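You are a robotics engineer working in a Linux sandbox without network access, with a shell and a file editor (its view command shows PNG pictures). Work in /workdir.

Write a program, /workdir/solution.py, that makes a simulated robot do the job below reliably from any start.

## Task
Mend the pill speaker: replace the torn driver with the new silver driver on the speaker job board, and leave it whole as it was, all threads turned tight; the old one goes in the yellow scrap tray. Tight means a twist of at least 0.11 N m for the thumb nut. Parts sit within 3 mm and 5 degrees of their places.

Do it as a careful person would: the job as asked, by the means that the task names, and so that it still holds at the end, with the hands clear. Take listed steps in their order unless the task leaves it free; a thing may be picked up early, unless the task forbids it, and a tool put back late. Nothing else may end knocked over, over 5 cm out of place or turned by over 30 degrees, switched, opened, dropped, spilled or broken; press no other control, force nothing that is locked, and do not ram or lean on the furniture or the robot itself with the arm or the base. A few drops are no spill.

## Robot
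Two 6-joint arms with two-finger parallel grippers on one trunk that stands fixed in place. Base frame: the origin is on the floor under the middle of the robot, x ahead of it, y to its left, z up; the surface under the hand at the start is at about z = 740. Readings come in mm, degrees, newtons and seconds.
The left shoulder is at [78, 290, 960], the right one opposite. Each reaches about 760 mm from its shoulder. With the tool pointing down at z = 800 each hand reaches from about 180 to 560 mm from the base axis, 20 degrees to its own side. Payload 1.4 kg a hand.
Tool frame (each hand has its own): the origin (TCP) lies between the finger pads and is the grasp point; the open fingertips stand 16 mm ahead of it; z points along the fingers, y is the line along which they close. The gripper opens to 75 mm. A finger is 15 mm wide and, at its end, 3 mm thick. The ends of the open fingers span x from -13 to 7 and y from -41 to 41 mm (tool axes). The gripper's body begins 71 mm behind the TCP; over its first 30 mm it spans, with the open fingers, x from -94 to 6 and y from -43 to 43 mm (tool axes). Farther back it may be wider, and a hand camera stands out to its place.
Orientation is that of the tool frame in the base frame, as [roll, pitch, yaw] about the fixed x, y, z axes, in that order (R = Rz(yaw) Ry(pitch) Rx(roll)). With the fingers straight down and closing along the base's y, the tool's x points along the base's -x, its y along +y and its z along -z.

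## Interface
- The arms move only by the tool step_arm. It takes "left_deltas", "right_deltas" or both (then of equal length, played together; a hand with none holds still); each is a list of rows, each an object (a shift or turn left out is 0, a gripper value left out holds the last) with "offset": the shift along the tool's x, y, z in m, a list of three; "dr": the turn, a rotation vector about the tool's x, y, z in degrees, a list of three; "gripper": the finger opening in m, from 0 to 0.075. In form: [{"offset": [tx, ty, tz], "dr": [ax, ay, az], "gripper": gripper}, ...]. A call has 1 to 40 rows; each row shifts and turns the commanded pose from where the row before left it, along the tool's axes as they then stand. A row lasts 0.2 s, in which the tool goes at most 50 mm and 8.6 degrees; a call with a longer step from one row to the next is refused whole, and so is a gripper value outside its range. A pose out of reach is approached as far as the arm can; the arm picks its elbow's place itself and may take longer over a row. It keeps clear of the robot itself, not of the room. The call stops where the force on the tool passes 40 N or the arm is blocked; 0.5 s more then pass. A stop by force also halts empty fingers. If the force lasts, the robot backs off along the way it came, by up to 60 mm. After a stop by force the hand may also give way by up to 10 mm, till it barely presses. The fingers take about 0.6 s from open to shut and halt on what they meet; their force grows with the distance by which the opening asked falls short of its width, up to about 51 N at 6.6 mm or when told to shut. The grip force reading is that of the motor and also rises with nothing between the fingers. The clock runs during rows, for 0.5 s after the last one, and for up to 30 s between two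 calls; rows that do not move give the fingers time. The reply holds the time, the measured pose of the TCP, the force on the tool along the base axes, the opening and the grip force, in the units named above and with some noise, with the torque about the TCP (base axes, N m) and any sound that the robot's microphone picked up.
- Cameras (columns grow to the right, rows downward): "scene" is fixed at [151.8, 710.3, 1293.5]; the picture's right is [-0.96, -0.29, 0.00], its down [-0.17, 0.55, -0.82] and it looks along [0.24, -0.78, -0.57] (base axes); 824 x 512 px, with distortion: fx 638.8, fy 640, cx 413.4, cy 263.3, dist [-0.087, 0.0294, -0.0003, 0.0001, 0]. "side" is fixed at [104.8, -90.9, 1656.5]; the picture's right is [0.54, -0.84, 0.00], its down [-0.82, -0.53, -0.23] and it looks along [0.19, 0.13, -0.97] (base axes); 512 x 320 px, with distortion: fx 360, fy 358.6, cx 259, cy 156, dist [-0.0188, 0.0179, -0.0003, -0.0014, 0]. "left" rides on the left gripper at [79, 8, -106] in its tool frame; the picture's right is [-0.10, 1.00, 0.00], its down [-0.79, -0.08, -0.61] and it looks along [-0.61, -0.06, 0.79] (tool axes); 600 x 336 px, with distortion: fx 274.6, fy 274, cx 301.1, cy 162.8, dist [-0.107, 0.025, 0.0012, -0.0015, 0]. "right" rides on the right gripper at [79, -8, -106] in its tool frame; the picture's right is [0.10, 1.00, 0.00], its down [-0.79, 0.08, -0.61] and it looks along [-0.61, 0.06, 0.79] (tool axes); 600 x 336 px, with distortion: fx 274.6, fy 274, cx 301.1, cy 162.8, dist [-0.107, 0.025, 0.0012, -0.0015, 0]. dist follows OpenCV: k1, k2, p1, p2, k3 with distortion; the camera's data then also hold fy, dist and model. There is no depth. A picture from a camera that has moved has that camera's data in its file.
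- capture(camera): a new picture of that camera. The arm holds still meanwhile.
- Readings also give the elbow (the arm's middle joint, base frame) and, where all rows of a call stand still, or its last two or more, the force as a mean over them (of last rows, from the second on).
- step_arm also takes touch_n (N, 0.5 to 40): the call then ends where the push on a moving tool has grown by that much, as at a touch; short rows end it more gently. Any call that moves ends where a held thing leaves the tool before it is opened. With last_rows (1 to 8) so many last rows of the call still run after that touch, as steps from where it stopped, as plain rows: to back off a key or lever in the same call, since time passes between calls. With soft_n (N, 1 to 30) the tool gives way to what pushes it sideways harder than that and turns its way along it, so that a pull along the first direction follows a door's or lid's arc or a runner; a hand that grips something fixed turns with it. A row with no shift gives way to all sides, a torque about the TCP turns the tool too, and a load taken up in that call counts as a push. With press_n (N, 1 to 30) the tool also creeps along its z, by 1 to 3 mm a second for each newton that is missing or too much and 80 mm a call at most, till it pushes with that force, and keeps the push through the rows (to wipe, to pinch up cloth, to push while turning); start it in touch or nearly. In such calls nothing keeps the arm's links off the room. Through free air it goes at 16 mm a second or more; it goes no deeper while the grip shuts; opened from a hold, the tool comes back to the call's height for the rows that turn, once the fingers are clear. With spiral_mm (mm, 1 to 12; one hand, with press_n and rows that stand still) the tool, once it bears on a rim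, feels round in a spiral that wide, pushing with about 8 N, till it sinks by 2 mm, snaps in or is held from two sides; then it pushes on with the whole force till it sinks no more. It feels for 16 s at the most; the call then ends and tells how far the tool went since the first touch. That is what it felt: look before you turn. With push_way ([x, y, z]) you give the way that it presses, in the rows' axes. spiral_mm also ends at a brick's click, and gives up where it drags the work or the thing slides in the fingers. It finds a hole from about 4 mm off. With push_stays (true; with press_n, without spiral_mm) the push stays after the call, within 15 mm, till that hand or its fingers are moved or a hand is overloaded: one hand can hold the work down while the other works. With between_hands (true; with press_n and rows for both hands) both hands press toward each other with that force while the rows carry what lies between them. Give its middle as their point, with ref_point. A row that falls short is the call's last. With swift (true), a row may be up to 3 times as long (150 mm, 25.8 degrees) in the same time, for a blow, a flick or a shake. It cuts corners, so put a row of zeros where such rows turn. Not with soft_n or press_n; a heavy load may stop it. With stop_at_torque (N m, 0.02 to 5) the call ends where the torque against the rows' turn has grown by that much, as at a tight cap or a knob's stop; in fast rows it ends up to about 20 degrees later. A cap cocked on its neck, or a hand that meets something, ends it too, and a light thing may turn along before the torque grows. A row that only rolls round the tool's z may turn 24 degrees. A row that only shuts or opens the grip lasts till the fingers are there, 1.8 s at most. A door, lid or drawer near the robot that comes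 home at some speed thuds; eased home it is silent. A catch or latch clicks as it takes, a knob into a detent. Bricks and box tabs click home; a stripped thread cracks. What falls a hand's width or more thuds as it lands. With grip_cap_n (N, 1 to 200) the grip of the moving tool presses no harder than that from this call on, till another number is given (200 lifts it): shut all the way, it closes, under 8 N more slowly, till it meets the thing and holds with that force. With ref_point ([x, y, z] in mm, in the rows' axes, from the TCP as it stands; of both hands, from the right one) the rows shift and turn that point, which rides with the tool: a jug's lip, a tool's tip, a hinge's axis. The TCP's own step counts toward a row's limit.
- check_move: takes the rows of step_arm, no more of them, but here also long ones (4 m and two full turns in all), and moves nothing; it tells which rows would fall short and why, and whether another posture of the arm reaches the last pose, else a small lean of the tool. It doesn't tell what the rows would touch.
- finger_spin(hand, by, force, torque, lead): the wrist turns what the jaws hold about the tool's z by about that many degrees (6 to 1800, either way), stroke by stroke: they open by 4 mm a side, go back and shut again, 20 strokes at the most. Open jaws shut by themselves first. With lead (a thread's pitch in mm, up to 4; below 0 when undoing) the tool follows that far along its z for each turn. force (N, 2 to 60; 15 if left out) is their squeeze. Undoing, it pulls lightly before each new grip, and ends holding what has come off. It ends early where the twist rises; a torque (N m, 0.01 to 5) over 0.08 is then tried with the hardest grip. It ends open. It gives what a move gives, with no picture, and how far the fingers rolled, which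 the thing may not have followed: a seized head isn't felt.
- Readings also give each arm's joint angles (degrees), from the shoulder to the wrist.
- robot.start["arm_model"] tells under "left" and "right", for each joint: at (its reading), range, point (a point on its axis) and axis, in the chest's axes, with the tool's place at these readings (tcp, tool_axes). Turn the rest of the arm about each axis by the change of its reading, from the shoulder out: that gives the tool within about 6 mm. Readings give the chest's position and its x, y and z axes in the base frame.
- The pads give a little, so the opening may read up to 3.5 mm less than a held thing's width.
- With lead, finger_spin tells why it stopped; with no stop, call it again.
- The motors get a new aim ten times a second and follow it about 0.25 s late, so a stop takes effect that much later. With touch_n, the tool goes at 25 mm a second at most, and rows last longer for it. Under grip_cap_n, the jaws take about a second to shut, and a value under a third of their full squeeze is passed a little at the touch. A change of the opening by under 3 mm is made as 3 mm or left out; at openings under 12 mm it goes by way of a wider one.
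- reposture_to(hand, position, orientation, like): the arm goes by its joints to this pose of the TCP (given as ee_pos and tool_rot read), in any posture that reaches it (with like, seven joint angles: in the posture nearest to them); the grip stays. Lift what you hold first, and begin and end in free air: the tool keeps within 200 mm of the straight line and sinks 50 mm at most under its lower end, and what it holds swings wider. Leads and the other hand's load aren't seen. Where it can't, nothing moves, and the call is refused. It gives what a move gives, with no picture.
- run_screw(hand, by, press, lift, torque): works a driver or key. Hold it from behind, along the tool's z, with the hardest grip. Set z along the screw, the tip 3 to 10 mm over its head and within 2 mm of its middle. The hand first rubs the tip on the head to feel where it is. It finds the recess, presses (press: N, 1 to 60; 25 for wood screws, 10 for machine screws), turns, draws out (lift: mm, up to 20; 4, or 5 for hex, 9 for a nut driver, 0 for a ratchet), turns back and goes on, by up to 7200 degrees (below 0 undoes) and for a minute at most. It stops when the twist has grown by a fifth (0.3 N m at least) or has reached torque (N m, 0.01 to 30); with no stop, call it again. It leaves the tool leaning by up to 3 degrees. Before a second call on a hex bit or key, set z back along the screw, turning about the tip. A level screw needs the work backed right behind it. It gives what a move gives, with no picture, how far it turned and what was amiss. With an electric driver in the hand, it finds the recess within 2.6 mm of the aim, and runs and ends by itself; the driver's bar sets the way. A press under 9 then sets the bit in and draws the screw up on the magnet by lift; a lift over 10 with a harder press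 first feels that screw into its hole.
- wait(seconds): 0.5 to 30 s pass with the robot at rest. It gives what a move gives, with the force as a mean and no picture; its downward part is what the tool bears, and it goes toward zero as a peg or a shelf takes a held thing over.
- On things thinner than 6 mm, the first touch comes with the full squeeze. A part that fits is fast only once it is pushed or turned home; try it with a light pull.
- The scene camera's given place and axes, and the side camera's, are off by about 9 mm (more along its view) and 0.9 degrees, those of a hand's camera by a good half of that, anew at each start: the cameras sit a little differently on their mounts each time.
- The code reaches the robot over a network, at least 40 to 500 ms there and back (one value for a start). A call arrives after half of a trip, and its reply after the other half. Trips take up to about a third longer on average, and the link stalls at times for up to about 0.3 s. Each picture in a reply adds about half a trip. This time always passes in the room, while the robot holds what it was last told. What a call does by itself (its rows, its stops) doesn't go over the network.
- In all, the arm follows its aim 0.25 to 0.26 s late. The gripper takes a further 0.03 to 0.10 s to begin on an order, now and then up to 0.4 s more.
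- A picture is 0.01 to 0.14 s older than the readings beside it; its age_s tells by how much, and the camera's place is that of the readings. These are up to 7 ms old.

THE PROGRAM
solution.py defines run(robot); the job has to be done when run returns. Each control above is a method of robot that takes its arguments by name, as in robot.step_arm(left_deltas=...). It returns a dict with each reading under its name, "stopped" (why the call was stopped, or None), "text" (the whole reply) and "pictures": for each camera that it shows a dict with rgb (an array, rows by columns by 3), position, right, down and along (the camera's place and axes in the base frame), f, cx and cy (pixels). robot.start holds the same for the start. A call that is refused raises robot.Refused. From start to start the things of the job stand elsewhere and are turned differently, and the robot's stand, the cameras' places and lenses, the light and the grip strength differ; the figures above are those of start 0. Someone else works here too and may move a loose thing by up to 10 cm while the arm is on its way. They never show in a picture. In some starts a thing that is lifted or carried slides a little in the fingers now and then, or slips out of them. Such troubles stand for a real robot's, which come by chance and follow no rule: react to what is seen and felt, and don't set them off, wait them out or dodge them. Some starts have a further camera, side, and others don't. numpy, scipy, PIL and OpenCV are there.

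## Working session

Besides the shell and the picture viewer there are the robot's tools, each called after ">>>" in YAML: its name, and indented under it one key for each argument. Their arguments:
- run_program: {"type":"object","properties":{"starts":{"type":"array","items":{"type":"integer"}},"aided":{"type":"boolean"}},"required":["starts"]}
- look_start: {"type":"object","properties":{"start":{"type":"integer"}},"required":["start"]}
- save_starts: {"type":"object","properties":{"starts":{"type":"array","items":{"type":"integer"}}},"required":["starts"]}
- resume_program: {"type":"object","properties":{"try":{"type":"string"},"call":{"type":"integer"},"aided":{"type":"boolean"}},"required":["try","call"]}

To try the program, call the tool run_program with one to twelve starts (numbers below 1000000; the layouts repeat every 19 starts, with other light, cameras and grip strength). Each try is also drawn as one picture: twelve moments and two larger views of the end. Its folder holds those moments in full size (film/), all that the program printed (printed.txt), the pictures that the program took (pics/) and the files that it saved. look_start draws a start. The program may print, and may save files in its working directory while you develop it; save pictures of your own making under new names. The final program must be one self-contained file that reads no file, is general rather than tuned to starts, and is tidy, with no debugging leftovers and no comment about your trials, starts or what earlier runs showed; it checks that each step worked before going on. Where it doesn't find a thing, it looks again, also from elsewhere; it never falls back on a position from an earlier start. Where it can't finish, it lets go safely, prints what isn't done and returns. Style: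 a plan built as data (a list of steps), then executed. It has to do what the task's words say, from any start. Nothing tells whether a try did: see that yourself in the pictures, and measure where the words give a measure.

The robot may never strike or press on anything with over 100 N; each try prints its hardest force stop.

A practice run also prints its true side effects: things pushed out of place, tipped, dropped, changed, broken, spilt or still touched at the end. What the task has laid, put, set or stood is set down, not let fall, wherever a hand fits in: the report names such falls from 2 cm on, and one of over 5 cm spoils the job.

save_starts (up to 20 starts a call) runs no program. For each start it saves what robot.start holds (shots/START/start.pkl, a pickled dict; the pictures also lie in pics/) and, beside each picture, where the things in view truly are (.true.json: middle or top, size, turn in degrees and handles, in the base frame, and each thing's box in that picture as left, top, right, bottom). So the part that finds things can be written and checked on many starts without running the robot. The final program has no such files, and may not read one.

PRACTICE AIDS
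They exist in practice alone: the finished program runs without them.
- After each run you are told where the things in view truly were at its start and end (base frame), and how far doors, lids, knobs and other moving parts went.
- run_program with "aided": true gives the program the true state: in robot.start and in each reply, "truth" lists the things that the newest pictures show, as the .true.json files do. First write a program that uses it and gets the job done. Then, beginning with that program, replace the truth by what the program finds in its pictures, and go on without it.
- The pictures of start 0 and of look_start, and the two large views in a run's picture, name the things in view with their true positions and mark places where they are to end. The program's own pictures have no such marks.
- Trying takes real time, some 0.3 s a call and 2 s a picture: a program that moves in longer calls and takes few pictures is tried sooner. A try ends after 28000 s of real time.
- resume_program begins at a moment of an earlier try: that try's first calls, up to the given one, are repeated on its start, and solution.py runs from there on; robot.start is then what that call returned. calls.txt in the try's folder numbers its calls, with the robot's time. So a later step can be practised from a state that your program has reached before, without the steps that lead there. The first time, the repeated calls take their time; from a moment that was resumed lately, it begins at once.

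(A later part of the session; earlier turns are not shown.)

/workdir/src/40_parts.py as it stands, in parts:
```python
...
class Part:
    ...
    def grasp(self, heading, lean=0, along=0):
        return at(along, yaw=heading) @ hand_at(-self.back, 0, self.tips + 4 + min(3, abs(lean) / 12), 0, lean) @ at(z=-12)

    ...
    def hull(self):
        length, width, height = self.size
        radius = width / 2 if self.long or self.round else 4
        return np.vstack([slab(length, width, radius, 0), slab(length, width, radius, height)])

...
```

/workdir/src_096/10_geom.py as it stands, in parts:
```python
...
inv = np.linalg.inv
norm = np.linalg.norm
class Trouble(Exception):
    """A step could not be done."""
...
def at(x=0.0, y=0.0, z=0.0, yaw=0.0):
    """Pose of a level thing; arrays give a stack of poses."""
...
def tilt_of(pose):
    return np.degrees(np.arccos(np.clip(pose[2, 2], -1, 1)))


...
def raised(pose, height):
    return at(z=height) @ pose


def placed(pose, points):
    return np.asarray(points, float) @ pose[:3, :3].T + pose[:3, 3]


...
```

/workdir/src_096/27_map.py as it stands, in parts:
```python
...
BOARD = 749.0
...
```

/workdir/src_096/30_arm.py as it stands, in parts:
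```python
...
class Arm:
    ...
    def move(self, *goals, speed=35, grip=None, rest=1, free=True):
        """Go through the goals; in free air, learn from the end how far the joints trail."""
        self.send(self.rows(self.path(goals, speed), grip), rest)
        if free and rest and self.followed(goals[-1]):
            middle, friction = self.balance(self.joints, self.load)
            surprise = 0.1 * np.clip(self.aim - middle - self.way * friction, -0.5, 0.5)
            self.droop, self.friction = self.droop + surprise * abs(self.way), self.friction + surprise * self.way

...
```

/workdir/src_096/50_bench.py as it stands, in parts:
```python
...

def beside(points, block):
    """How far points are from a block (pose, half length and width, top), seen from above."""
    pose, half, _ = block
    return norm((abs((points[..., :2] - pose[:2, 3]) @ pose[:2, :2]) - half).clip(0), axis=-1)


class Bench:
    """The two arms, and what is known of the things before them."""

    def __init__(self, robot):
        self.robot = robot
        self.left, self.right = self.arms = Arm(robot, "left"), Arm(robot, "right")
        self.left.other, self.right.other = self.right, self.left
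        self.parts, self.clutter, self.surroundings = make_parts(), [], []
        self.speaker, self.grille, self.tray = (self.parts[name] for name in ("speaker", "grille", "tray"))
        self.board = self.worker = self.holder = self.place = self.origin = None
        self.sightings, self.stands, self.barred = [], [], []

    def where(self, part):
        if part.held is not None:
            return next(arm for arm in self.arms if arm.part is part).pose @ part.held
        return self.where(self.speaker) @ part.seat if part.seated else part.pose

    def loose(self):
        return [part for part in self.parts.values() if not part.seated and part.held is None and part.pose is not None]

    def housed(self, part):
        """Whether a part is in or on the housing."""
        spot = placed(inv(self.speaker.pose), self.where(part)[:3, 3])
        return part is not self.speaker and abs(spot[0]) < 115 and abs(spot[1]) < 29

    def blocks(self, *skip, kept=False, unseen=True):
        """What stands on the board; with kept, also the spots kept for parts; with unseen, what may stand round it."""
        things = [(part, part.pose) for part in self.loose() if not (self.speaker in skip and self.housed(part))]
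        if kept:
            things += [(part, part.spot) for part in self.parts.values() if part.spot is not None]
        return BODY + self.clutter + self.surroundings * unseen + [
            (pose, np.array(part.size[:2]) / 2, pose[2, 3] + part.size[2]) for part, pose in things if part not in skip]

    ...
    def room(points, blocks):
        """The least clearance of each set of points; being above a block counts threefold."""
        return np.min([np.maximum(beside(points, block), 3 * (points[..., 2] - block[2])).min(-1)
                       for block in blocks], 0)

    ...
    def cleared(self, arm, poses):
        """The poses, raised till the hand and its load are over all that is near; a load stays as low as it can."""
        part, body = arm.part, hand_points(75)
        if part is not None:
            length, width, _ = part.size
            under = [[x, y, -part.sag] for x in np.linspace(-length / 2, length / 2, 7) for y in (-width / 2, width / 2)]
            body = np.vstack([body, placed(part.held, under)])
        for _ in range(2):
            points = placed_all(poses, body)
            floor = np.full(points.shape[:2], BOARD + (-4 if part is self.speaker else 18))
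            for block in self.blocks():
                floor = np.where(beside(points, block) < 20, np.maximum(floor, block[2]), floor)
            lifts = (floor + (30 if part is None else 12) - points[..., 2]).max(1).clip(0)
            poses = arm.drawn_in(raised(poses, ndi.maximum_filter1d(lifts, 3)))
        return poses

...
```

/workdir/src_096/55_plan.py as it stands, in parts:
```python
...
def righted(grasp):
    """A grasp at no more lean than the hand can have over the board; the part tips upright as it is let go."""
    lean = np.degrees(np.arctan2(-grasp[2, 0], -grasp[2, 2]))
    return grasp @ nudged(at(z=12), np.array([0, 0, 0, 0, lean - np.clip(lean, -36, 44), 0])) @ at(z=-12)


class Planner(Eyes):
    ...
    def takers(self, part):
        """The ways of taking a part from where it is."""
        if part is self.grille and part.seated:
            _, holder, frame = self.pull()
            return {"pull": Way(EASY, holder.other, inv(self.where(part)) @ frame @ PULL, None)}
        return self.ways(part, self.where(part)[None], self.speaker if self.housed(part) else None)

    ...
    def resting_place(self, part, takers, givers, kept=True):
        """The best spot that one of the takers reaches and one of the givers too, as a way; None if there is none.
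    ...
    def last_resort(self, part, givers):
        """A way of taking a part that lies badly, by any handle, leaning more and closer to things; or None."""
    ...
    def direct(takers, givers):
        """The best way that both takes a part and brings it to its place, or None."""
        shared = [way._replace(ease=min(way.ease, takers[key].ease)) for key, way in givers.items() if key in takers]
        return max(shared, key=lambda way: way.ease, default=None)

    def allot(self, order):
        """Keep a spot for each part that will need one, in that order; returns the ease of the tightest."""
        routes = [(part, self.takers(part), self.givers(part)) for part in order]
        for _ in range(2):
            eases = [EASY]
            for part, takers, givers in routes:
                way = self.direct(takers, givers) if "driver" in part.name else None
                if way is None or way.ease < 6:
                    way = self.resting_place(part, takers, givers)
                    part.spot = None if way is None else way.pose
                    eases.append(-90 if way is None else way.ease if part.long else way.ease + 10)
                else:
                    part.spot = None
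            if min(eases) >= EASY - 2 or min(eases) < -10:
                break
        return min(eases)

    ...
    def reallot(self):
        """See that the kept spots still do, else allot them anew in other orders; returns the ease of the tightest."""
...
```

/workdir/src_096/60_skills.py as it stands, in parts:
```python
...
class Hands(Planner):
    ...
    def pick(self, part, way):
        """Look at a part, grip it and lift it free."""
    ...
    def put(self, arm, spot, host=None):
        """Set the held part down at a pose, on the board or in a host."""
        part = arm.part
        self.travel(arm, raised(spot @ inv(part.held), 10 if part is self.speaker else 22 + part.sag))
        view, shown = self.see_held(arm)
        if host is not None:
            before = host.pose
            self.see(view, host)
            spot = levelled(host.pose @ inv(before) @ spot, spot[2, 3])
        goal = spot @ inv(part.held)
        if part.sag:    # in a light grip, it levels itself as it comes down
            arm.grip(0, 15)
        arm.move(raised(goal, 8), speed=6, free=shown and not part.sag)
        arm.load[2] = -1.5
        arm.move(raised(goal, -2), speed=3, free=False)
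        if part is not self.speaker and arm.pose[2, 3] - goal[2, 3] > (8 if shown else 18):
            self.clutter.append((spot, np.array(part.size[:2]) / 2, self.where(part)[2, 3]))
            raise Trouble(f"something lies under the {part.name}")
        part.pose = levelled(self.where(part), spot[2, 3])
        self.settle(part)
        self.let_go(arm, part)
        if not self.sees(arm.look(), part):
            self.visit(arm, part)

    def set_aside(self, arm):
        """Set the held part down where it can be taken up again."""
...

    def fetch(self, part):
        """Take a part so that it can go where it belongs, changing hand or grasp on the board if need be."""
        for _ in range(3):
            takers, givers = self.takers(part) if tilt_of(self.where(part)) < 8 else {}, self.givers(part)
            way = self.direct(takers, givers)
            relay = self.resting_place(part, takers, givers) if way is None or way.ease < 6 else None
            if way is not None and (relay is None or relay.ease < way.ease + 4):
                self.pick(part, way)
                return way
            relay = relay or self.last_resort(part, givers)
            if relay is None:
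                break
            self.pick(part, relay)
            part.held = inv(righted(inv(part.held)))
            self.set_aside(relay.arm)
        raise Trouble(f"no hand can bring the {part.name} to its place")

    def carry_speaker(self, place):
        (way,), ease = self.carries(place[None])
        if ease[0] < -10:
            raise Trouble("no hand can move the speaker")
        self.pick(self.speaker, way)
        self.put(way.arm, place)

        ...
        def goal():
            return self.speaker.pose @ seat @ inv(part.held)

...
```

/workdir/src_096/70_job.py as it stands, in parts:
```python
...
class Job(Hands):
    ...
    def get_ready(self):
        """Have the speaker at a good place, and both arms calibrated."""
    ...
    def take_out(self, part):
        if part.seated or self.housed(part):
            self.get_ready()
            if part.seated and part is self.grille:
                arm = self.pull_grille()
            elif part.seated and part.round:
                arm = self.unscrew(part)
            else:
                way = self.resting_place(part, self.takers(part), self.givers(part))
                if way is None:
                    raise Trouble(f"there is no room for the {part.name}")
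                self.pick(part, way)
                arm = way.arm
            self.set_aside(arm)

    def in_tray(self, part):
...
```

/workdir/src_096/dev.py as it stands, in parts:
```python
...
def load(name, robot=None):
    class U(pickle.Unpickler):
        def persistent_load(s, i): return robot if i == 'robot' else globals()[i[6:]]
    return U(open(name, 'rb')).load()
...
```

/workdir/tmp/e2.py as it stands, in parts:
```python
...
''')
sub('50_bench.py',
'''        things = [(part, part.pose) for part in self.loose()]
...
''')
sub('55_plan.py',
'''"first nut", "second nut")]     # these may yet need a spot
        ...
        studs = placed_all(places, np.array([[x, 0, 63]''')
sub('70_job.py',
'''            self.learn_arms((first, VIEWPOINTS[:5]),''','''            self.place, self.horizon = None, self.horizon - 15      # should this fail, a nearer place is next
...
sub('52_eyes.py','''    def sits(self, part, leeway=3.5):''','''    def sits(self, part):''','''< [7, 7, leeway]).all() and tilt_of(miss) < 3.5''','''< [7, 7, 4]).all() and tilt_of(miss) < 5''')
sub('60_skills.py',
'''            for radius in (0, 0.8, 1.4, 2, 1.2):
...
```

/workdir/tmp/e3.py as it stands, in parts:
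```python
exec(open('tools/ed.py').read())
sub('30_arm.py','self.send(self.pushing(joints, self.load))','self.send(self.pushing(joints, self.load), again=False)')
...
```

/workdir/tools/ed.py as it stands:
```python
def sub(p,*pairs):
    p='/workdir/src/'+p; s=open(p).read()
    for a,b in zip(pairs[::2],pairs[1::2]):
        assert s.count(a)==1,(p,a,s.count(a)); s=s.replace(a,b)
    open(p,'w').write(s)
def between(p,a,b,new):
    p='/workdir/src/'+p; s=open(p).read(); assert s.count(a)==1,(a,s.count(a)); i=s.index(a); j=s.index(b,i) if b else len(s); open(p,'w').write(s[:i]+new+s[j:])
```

View /workdir/tmp/a.png

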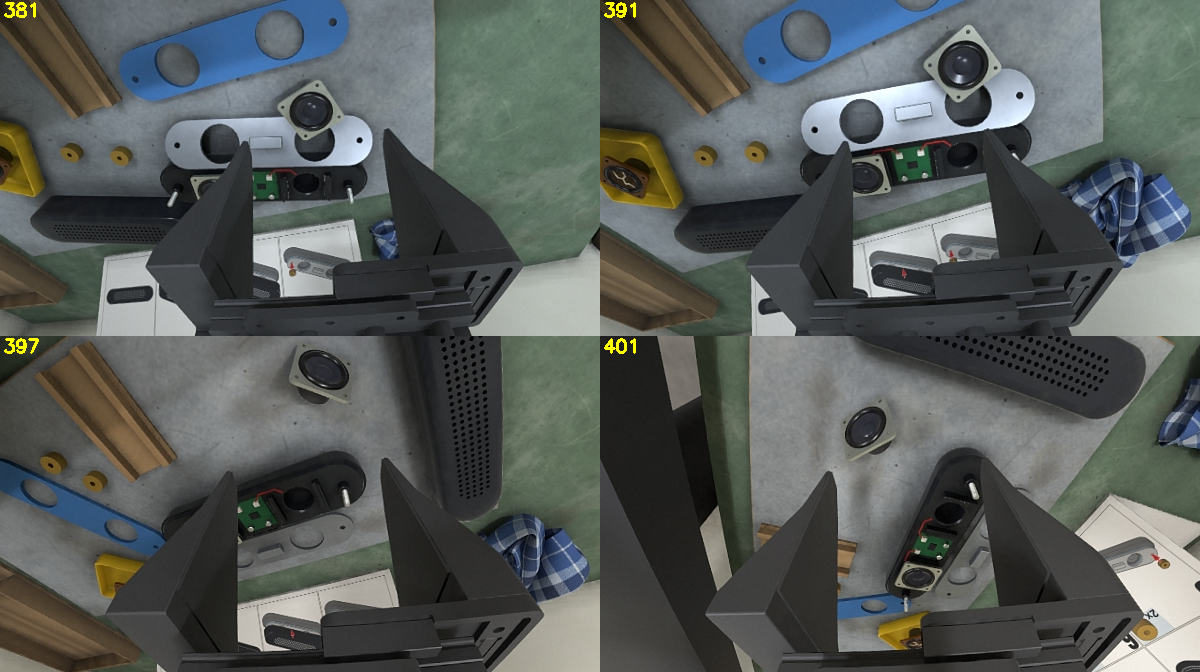

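```bash
cd /workdir && grep -n "beside(" src/*.py | cut -c1-120; python - <<'E'
exec(open('tools/ed.py').read())
between('50_bench.py','''def beside(points, block):''','''class Bench:''','''def beside(points, block):
    """How far points are from a block (pose, half length and width, top) as seen from above, and how far over it."""
    pose, half, top = block
    spots = (points[..., :2] - pose[:2, 3]) @ pose[:2, :2]
    nearest = spots.clip(np.negative(half), half)
    return norm(spots - nearest, axis=-1), points[..., 2] - top - nearest @ pose[2, :2]


def blocks_of(part, pose):
    """The blocks that a part takes up at a pose."""
    half, height = np.array(part.size[:2]) / 2, part.size[2]
    if tilt_of(pose) > 45 and not part.long:
        return [(at(*placed(pose, [0, 0, height / 2])), half, placed(pose, part.hull())[:, 2].max())]
    layers = [(half, 5), ((15, 6), height)] if part.name == "plate" else [(half, height)]
    return [(pose, size, pose[2, 3] + top) for size, top in layers]


''')
sub('50_bench.py','''            (pose, np.array(part.size[:2]) / 2, pose[2, 3] + part.size[2]) for part, pose in things if part not in skip]''','''            block for part, pose in things if part not in skip for block in blocks_of(part, pose)]''',
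'''        return np.min([np.maximum(beside(points, block), 3 * (points[..., 2] - block[2])).min(-1)
                       for block in blocks], 0)''','''        gaps = (beside(points, block) for block in blocks)
        return np.min([np.maximum(aside, 3 * above).min(-1) for aside, above in gaps], 0)''',
'''            floor = np.full(points.shape[:2], BOARD + (-4 if part is self.speaker else 18))
            for block in self.blocks():
                floor = np.where(beside(points, block) < 20, np.maximum(floor, block[2]), floor)
            lifts = (floor + (30 if part is None else 12) - points[..., 2]).max(1).clip(0)
''','''            heights = points[..., 2] - BOARD - (-4 if part is self.speaker else 18)
            for aside, above in (beside(points, block) for block in self.blocks()):
                heights = np.where(aside < 20, np.minimum(heights, above), heights)
            lifts = ((30 if part is None else 12) - heights).max(1).clip(0)
''')
sub('55_plan.py','''        """The ways of taking a part from where it is."""
''','''        """The usual ways of taking a part from where it is."""
        if tilt_of(self.where(part)) > 8:
            return {}
''','''        routes = [(part, self.takers(part), self.givers(part)) for part in order]
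''','''        routes = []
        for part in order:
            givers = self.givers(part)
            makeshift = {key: way._replace(ease=-9) for key, way in givers.items() if not part.seated}
            routes.append((part, self.takers(part) or makeshift, givers))
''')
sub('70_job.py','''                way = self.resting_place(part, self.takers(part), self.givers(part))
                if way is None:
                    raise Trouble(f"there is no room for the {part.name}")
                self.pick(part, way)
                arm = way.arm
            self.set_aside(arm)
''','''                arm = self.take_up(part)
            self.set_aside(arm)
''')
between('60_skills.py','''    def fetch(self, part):''','''    def carry_speaker''','''    def take_up(self, part):
        """Take a part so that it can be set aside, or else the part that is most in the way; returns the arm."""
        spot = self.where(part)[None, :3, 3]
        gaps = {other: self.room(spot, blocks_of(other, other.pose)) for other in self.loose() if other.entry}
        for thing in [part] + sorted((other for other in gaps if gaps[other] < 60 and other is not part), key=gaps.get):
            givers = self.givers(thing)
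            way = self.resting_place(thing, self.takers(thing), givers) or self.last_resort(thing, givers)
            if way is not None:
                self.pick(thing, way)
                thing.held = inv(righted(inv(thing.held)))
                self.clutter += [(at(*spot[0]), (50, 50), BOARD + 1)] * (thing is not part)
                return way.arm
        raise Trouble(f"no hand can take the {part.name}")

    def fetch(self, part):
        """Take a part so that it can go where it belongs, changing hand or grasp on the board if need be."""
        for _ in range(3):
            takers, givers = self.takers(part), self.givers(part)
            way = self.direct(takers, givers)
            relay = self.resting_place(part, takers, givers) if way is not None and way.ease < 6 else None
            if way is not None and (relay is None or relay.ease < way.ease + 4):
                self.pick(part, way)
                return way
            clutter = list(self.clutter)
            self.set_aside(self.take_up(part))
            self.clutter = clutter
        raise Trouble(f"no hand can bring the {part.name} to its place")

''')
sub('70_job.py','''        if part.seated or self.housed(part):
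            self.get_ready()''','''        if part.seated or self.housed(part):
            self.get_ready()''','''                arm = self.take_up(part)
            self.set_aside(arm)
''','''                arm = self.take_up(part)
            self.set_aside(arm)
        if self.housed(part):
            raise Trouble(f"the {part.name} is still on the housing")
''')
sub('60_skills.py','''        arm.move(raised(goal, 8), speed=6, free=shown and not part.sag)
        arm.load[2] = -1.5
        arm.move(raised(goal, -2), speed=3, free=False)
        if part is not self.speaker and arm.pose[2, 3] - goal[2, 3] > (8 if shown else 18):
            self.clutter.append((spot, np.array(part.size[:2]) / 2, self.where(part)[2, 3]))
''','''        arm.move(raised(goal, 8), speed=6, free=False)
        if arm.pose[2, 3] - goal[2, 3] < 18 + part.sag:
            arm.load[2] = -1.5
            arm.move(raised(goal, -2), speed=3, free=False)
        if part is not self.speaker and arm.pose[2, 3] - goal[2, 3] > (8 if shown else 18):
            self.clutter.append((spot, np.array(part.size[:2]) / 2 + 25 * (not part.long), self.where(part)[2, 3]))
''')
E
cat > tools/t75.py <<'E'
exec(open('tools/ld.py').read())
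for r,names in (('096_start95',['new driver','plate']),('096_start97',['new driver'])):
    b=load('runs/%s/end.pkl'%r); t0=_time.time(); print(r,b.reallot(),_time.time()-t0,[p.name for p in b.pending])
    for n in names:
        p=b.parts[n]; G=b.givers(p); T=b.takers(p); w=b.last_resort(p,G)
        print(n,{k:round(v.ease) for k,v in T.items()},{k:round(v.ease) for k,v in G.items()},w and (w.ease,w.arm.side,(p.pose@w.grasp)[:3,2],w.grasp[:3,2]))
E
python tools/t75.py
```

```text
src/50_bench.py:22:def beside(points, block):
src/50_bench.py:64:        return np.min([np.maximum(beside(points, block), 3 * (points[..., 2] - block[2])).min(-1)
src/50_bench.py:101:                floor = np.where(beside(points, block) < 20, np.maximum(floor, block[2]), floor)
096_start95 -9.0 0.6897785663604736 ['plate', 'new driver']
new driver {('left', 0, 0): 4, ('left', 180, 0): 4, ('left', 180, 15): 7, ('left', 180, 28): 3, ('left', 270, 0): 6, ('left', 270, 15): 2, ('left', 270, 28): -6} {('left', 0, 0): 17, ('left', 90, 0): 17, ('left', 180, 0): 17, ('left', 270, 0): 17} (np.float64(14.348768139746738), 'left', array([ 0.07, -0.19, -0.98]), array([-0.21,  0.  , -0.98]))
plate {} {('left', 270, 0): 20} (np.float64(10.612816150260679), 'left', array([ 0.62, -0.14, -0.78]), array([-0.  , -0.21, -0.98]))
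096_start97 1.0 2.2566051483154297 ['gasket', 'new driver']
new driver {} {('left', 0, 0): 20, ('left', 90, 0): 20, ('left', 180, 0): 20, ('left', 270, 0): 20} (np.float64(15.954657253102226), 'left', array([ 0.04, -0.03, -1.  ]), array([ 0.  ,  0.87, -0.5 ]))
```

```bash
cd /workdir && wc -l src/* && cat tools/build.py && ls exp | head -50 && cat exp/full.py && cat src/dev.py
```

```text
   130 src/10_geom.py
   195 src/20_view.py
   133 src/25_fit.py
    40 src/27_map.py
   267 src/30_arm.py
   102 src/40_parts.py
   155 src/50_bench.py
   389 src/52_eyes.py
   205 src/55_plan.py
   455 src/60_skills.py
   158 src/70_job.py
   178 src/dev.py
  2407 total
import sys,glob
# build.py exp-file | dev | final
parts=sorted(glob.glob('/workdir/src/[0-9]*.py'))
if sys.argv[1]!='final': parts+=['/workdir/src/dev.py',sys.argv[1]]
open('/workdir/solution.py','w').write(''.join(open(p).read() for p in parts))
import py_compile; py_compile.compile('/workdir/solution.py',doraise=True)
e1.py
e10.py
e11.py
e12.py
e13.py
e14.py
e15.py
e16.py
e2.py
e20.py
e21.py
e22.py
e23.py
e24.py
e25.py
e26.py
e27.py
e28.py
e29.py
e3.py
e30.py
e31.py
e32.py
e33.py
e34.py
e35.py
e36.py
e37.py
e38.py
e39.py
e4.py
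e40.py
e41.py
e42.py
e43.py
e44.py
e45.py
e46.py
e5.py
e6.py
e7.py
e8.py
e9.py
full.py
g1.py
g2.py
x9.py
def run(robot):
    steps(Job(Proxy(robot)))


# ---------------------------------------------------------------- development only
import pickle, io, zlib, traceback, sys, time as _time, builtins
np.set_printoptions(precision=1, suppress=True, linewidth=200)
LOGF = None
def log(*a):
    global LOGF
    if LOGF is None: LOGF = open('log.txt', 'w')
    builtins.print(*a, file=LOGF, flush=True)
class Proxy:
    def __init__(s, robot, calls=0):
        s.r, s.start, s.Refused, s.calls, s.log, s.truth, s.time, s.last = robot, robot.start, robot.Refused, calls, [], {}, 0, robot.start
        s.keep(robot.start)
    def keep(s, rep):
        s.time = rep.get('time', s.time)
        if 'left_ee_pos' in rep: s.last = rep
        if rep.get('truth') is not None: s.truth = rep['truth']
    def __getattr__(s, name):
        if name.startswith('__') or name == 'r': raise AttributeError(name)
        f = getattr(s.r, name)
        def call(**kw):
            s.calls += 1
            rep = f(**kw); s.keep(rep)
            if name not in ('capture', 'check_move') and (rep.get('stopped') or extra(rep)): log('   !', s.calls, name, rep.get('stopped'), extra(rep))
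            return rep
        return call
def extra(rep): return [l for l in rep['text'].split('\n') if l and not l.startswith(('right_', 'chest', 'left_', 'time', 'stops so')) and 'joints allow' not in l]
VIEWS, MOVES, FITS = [], [], []
_look = Arm.look
def look(self):
    v = _look(self); v.call = self.robot.calls; v.truth = self.robot.truth; v.width = self.width
    d = {k: x for k, x in v.__dict__.items() if k not in ('log', 'rgb', 'free')}
    d['png'] = cv2.imencode('.png', v.rgb)[1]; d['bits'] = np.packbits(v.free)
    VIEWS.append(d); return v
Arm.look = look
def tru(robot, name, near=None):
    c = [t for t in robot.truth if name in t['name']]
    if near is not None: c.sort(key=lambda t: norm(np.array(t['centre'][:2]) - near[:2]))
    return c[0] if c else None
def short(t): return '%s %s %s %s' % (t['name'].split()[-1] if 'driver' != t['name'].split()[-1] else t['name'][:4], [round(x, 1) for x in t['centre']], round(t['yaw'], 1), t.get('tilt'))
def tr(robot, *only):
    log('    T:', '; '.join(short(t) for t in robot.truth if any(o in t['name'] for o in only)))
def dump(o, name):
    class Q(pickle.Pickler):
        def persistent_id(s, x):
            if isinstance(x, Proxy): return 'robot'
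            if isinstance(x, type) and globals().get(x.__name__) is x and x.__name__ not in ('Rotation', 'cKDTree'): return 'class ' + x.__name__
    with open(name, 'wb') as f: Q(f).dump(o)
def load(name, robot=None):
    class U(pickle.Unpickler):
        def persistent_load(s, i): return robot if i == 'robot' else globals()[i[6:]]
    return U(open(name, 'rb')).load()
def views(run):
    out = []
    for d in load('/workdir/runs/%s/views.pkl' % run):
        v = View.__new__(View); v.__dict__ = d
        if 'png' in d: v.rgb = cv2.imdecode(d['png'], 1); v.free = np.unpackbits(d['bits'])[:336 * 600].reshape(336, 600)
        out.append(v)
    return out
View.__getattr__ = lambda s, n: s.__dict__.setdefault('log', np.log(s.rgb.astype(np.float32) + 30)) if n == 'log' else object.__getattribute__(s, n)
def drawn(v, pose, solids, im=None, k=3, colour=(255, 0, 255)):
    if im is None: im = cv2.resize(v.rgb, None, fx=k, fy=k, interpolation=cv2.INTER_CUBIC)
    for s in solids:
        px = outline(v, pose, s)[1]
        for p, ok in zip(px, v.shows(px)):
            if ok: cv2.circle(im, tuple(np.round((p + .5) * k - .5).astype(int).tolist()), 1 if k > 1.9 else 0, colour, -1)
    return im
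def crop(im, v, point, half=60, k=3):
    c = (v.pixels(point) * k).astype(int); h = half * k
    return np.pad(im, ((2 * h, 2 * h), (2 * h, 2 * h), (0, 0)))[max(c[1] + h, 0):max(c[1] + h, 0) + 2 * h, max(c[0] + h, 0):max(c[0] + h, 0) + 2 * h]
_send = Arm.send
def send(self, rows, rest=1, **o):
    q0 = self.joints
    try: return _send(self, rows, rest, **o)
    finally:
        r = self.robot.last
        MOVES.append(dict(arm=self.side, call=self.robot.calls, t=self.robot.time, q0=q0, q=self.joints, aim=self.aim, way=getattr(self, 'way', None), n=len(rows), rest=rest, o=o, F=r[self.side + '_contact_force'], M=r[self.side + '_moment'], w=self.width, f=r[self.side + '_finger_force'], stop=r.get('stopped'), pose=self.pose, friction=self.friction, droop=self.droop,
                          who='/'.join(f.name for f in traceback.extract_stack()[-6:-1] if f.name not in ('attempt', 'run', 'traced', 'move'))))
Arm.send = send
_fit_shape, LAST, ALL = fit_shape, [None, 0], []
def fit_shape(*a, **k):
    LAST[:] = _fit_shape(*a, **k); ALL[:] = ALL[-3:] + [tuple(LAST)]; return tuple(LAST)
_match = Eyes.match
def match(self, view, part, guess, *a, **k):
    LAST[:] = None, 0
    pose = _match(self, view, part, guess, *a, **k)
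    if isinstance(self.robot, Proxy):
        holes = self.shows_holes(part); got = pose if holes or pose is not None else LAST[0]; LAST[1] = next((g for p, g in ALL if p is pose), LAST[1]); ALL.clear()
        FITS.append(dict(call=view.call, name=part.name, guess=guess, pose=got, edges=[Edge(slab(230, 58, 29, part.size[2]))] if holes else self.edges(part), agree=LAST[1], free=np.packbits(view.free), a=a, k=k))
        log('      c%d %s %s%s %s' % (view.call, view.arm[0], part.name, ' (held)' if part.held is not None else '', 'NONE' if pose is None else ''), *([] if got is None else [got[:3, 3], '%.1f' % yaw_of(got), 'd', gap(guess, got), 'ag %.2f' % LAST[1]]))
    return pose
Eyes.match = match
def trace(cls, *names):
    for name in names:
        def wrap(f, name=name):
            def traced(self, *a, **k):
                if not isinstance(self.robot, Proxy): return f(self, *a, **k)
                t0 = _time.process_time()
                what = [x.name if isinstance(x, Part) else x.side if isinstance(x, Arm) else '%s ease %.0f' % (x.arm.side, x.ease) if isinstance(x, Way) else '%s %.0f' % (x[:3, 3], yaw_of(x)) for x in a if isinstance(x, (Part, Arm, Way)) or isinstance(x, np.ndarray) and x.shape == (4, 4)]
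                log('  %s c%d t%.0f' % (name, self.robot.calls, self.robot.time), *what)
                r = f(self, *a, **k)
                if name in ('search', 'reallot'): log('    ->', r, 'cpu %.1f' % (_time.process_time() - t0), *([a[0].pose[:3, 3], '%.0f' % yaw_of(a[0].pose)] if a else []))
                if name == 'choose_place': log('    ->', r[:2, 3], '%.0f' % yaw_of(r), 'worker', self.worker.side, 'holder', self.holder and self.holder.side, 'cpu %.1f' % (_time.process_time() - t0))
                if name in ('put', 'fit', 'screw', 'press_home', 'unscrew'): tr(self.robot, 'nut', 'driver', 'plate', 'housing', 'grille')
                return r
            return traced
        setattr(cls, name, wrap(getattr(cls, name)))
trace(Hands, 'pick', 'put', 'insert', 'fit', 'pull_grille', 'press_home', 'unscrew', 'screw', 'start_nut', 'comes_off', 'choose_place', 'search', 'survey', 'reallot', 'learn_arms')
trace(Job, 'regroup')
_wiggle = Hands.wiggle
def wiggle(arm, middle):
    z = arm.pose[2, 3]; r = _wiggle(arm, middle); log('      c%d wiggle h %.1f %.1f %.1f' % (arm.robot.calls, z - middle[2, 3], MOVES[-2]['pose'][2, 3] - middle[2, 3], arm.pose[2, 3] - middle[2, 3])); return r
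Hands.wiggle = staticmethod(wiggle)
_reset = Arm.reset
def reset(self):
    if not self.unsure: log('      c%d reset %s lag' % (self.robot.calls, self.side), self.aim - self.balance(self.joints, self.load)[0])
    _reset(self)
Arm.reset = reset
_calibrate = Eyes.calibrate
def calibrate(self):
    r = _calibrate(self)
    if isinstance(self.robot, Proxy): log('      c%d cal %s n%d worst %.1f' % (self.robot.calls, self.sightings[-1][0][0], len(self.sightings), r), self.stands[-1])
    return r
Eyes.calibrate = calibrate
def finish(): dump(VIEWS, 'views.pkl'); dump(MOVES, 'moves.pkl'); dump(FITS, 'fits.pkl')
def mark(b, name):
    dump(b, name + '.pkl'); log('==== %s call %d t %.0f cpu %.0f' % (name, b.robot.calls, b.robot.time, _time.process_time()))
_init = Trouble.__init__
def trouble_init(self, *a):
    _init(self, *a)
    if LOGF: log('   TROUBLE', *a, ' @', '/'.join('%s:%d' % (f.name, f.lineno) for f in traceback.extract_stack()[-9:-1] if f.name not in ('attempt', 'run', 'traced', 'steps')))
Trouble.__init__ = trouble_init
def steps(job, first=0, last=99, tries=6):
    try:
        for index, (words, action, *names) in list(enumerate(PLAN))[first:last]:
            mark(job, 's%02d' % index); log('#', words)
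            if not job.attempt(action, *[job.parts[n] for n in names], tries=tries):
                print('FAILED at', index, words, 'call', job.robot.calls)
                return False
            finish()
        print('DONE call', job.robot.calls, 't', job.robot.time)
    except Exception:
        log(traceback.format_exc()); print(traceback.format_exc()[-400:])
    finally:
        mark(job, 'end'); finish()
def wake_any(robot, pattern, pkl):
    import glob, re
    found = []
    for f in glob.glob('/workdir/runs/%s/log.txt' % pattern):
        m = re.search(r'==== %s call (\d+) t (\d+)' % pkl, open(f).read())
        if m:
            run = f.split('/')[-2]; b = load('/workdir/runs/%s/%s.pkl' % (run, pkl), None)
            d = abs(float(m[2]) - robot.start.get('time', float(m[2])))
            for side, p in robot.start['pictures'].items():
                if side in ('left', 'right'):
                    a = getattr(b, side); d += norm((a.chain.forward(a.joints)[0] @ a.given_mount)[:3, 3] - p['position'])
            found.append((d, run, int(m[1])))
    d, run, call = min(found); print('woke', run, call, round(d, 1))
    return wake(robot, run, pkl, call)
def wake(robot, run, pkl, call):
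    robot = Proxy(robot, call); b = load('/workdir/runs/%s/%s.pkl' % (run, pkl), robot)
    b.__dict__.setdefault('horizon', 655)
    for a in b.arms: a.__dict__.setdefault('former_aim', a.aim)
    for k, q in make_parts().items(): b.parts[k].edges = q.edges; b.parts[k].slack = q.slack; b.parts[k].flat = q.flat; b.parts[k].__dict__.setdefault('sag', 0.0)
    if 'left_ee_pos' in robot.start:
        for a in b.arms: a.note(robot.start)
    return b
_push_both = Bench.push_both
def push_both(self, joints, forces):
    try: return _push_both(self, joints, forces)
    finally:
        if isinstance(self.robot, Proxy): log('      c%d push' % self.robot.calls, *['%s F%s at %s w%.1f' % (a.side[0], f, gap(a.base @ a.chain.forward(a.links(joints[a]))[0], a.pose), a.width) for a, f in forces.items()])
Bench.push_both = push_both
_stance = Hands.stance
def stance(self, holder, frame):
    r = _stance(self, holder, frame); log('      stance', r[0][0, 3], r[2]); return r
Hands.stance = stance
```

```bash
cd /workdir && cat src/70_job.py
```

```text
# ---------------------------------------------------------------- the job

class Job(Hands):
    """The steps. Each goes on from whatever state it finds, so that it can be tried again."""

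    def learn_cameras(self):
        for arm in self.arms:
            if arm.mount is arm.given_mount:
                self.learn_camera(arm)
                self.park(arm)

    def get_ready(self):
        """Have the speaker at a good place, and both arms calibrated."""
        if self.origin is None:
            self.origin = self.speaker.pose
        if self.place is None or effort(self.place, self.speaker.pose[None])[0] > 0.45:
            place = self.choose_place()
            if effort(place, self.speaker.pose[None])[0] > 0.05:
                self.carry_speaker(place)
            self.place = self.speaker.pose
        first, second = sorted(self.arms, key=lambda arm: not arm.learned)
        if not second.learned:
            self.place, self.horizon = None, self.horizon - 15      # should this fail, a nearer place is next
            self.learn_arms((first, VIEWPOINTS[:5]), (second, VIEWPOINTS), (first, VIEWPOINTS[4:]))
            self.place = self.speaker.pose
            self.survey()
        if self.reallot() < -10:
            self.place = None
            raise Trouble("there is no room for the parts")

    def take_out(self, part):
        if part.seated or self.housed(part):
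            self.get_ready()
            if part.seated and part is self.grille:
                arm = self.pull_grille()
            elif part.seated and part.round:
                arm = self.unscrew(part)
            else:
                arm = self.take_up(part)
            self.set_aside(arm)
        if self.housed(part):
            raise Trouble(f"the {part.name} is still on the housing")

    def in_tray(self, part):
        return not part.seated and (abs(placed(inv(self.tray.pose), part.pose[:3, 3])[:2]) < [34, 27]).all()

    def scrap(self, part):
        if not self.in_tray(part):
            if part.seated:
                self.get_ready()
            way = self.fetch(part)
            self.put(way.arm, way.pose, self.tray)
        if not self.in_tray(part):
            raise Trouble(f"the {part.name} isn't in the tray")

    def put_in(self, part):
        self.get_ready()
        if part.round:
            self.screw(part)
        else:
            if not (part.seated or self.sits(part)):
                self.fit(part)
            part.seated = True
            self.settle(part)
        if part is self.grille:
            self.press_home()

    def put_back(self):
        """Stand the speaker where it was found, or as near to that as there is room."""
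        places, room = self.spots(self.speaker, self.blocks(self.speaker))
        places = np.vstack([self.origin[None], places[effort(self.origin, places) < 1.5]])
        free = self.room(placed_all(places, self.speaker.spine()[0]), self.blocks(self.speaker)) > 32
        costs = effort(self.origin, places) + 9 * ~(free & (self.carries(places)[1] > -10))
        if effort(self.origin, self.speaker.pose[None])[0] > costs.min() + 0.3:
            self.carry_speaker(places[costs.argmin()])

    def stand_clear(self):
        for arm in self.arms:
            self.park(arm)

    def free_hands(self):
        """Set down what the hands still hold, and take them off the work."""
        for arm in self.arms:
            part = arm.part
            arm.load[:] = 0
            arm.reset()
            if part is not None:
                arm.grip(0, part.force)
                if arm.width < part.across - 6:
                    part.pose, part.held, arm.part = self.where(part), None, None
                else:
                    arm.load[2] = part.weight
            elif not arm.parked:
                arm.grip(min(75, arm.width + 14))
        for arm in self.arms:
            if arm.pose[2, 3] < GRILLE_TOP + 25:
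                arm.rise(25 if arm.part else GRILLE_TOP + 30 - arm.pose[2, 3], free=False)
        for arm in self.arms:
            if arm.part is not None:
                self.set_aside(arm)

    def regroup(self):
        """After a trouble: free the hands, and see anew where everything is."""
        self.free_hands()
        if self.origin is not None:
            for part in reversed(self.loose()):
                if part is not self.tray and self.search(part) and part.seat is not None and part.edges and not part.round:
                    part.seated = self.sits(part)
            self.survey()

    def attempt(self, action, *arguments, tries=6):
        for count in range(tries):
            try:
                if count:
                    self.regroup()
                action(self, *arguments)
                return True
            except (Trouble, self.robot.Refused, ValueError, cv2.error) as trouble:
                print(f"    trouble: {trouble}")
        return False


PLAN = [
    ("find where the cameras sit on the hands", Job.learn_cameras),
    ("find the speaker", Job.find_speaker),
    ("find the board, the tray and the new driver", Job.survey),
    ("bring the speaker within reach of both arms", Job.get_ready),
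    ("pull the grille off", Job.take_out, "grille"),
    ("unscrew the first thumb nut", Job.take_out, "first nut"),
    ("unscrew the second thumb nut", Job.take_out, "second nut"),
    ("take the clamp plate out", Job.take_out, "plate"),
    ("take the gasket out", Job.take_out, "gasket"),
    ("see which driver is torn", Job.tell_drivers_apart),
    ("put the torn driver into the scrap tray", Job.scrap, "torn driver"),
    ("put the new driver in", Job.put_in, "new driver"),
    ("put the gasket back", Job.put_in, "gasket"),
    ("put the clamp plate back", Job.put_in, "plate"),
    ("screw the second thumb nut tight", Job.put_in, "second nut"),
    ("screw the first thumb nut tight", Job.put_in, "first nut"),
    ("see that the second thumb nut is still tight", Job.put_in, "second nut"),
    ("press the grille on", Job.put_in, "grille"),
    ("stand the speaker where it was", Job.put_back),
    ("take the hands clear", Job.stand_clear),
]


def run(robot):
    job = Job(robot)
    for index, (words, action, *names) in enumerate(PLAN):
        print(words)
        if not job.attempt(action, *[job.parts[name] for name in names]):
            job.attempt(Job.free_hands, tries=1)
            job.attempt(Job.stand_clear, tries=1)
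            print("not done: " + "; ".join(step[0] for step in PLAN[index:]))
            return
    print("the speaker is mended")
```

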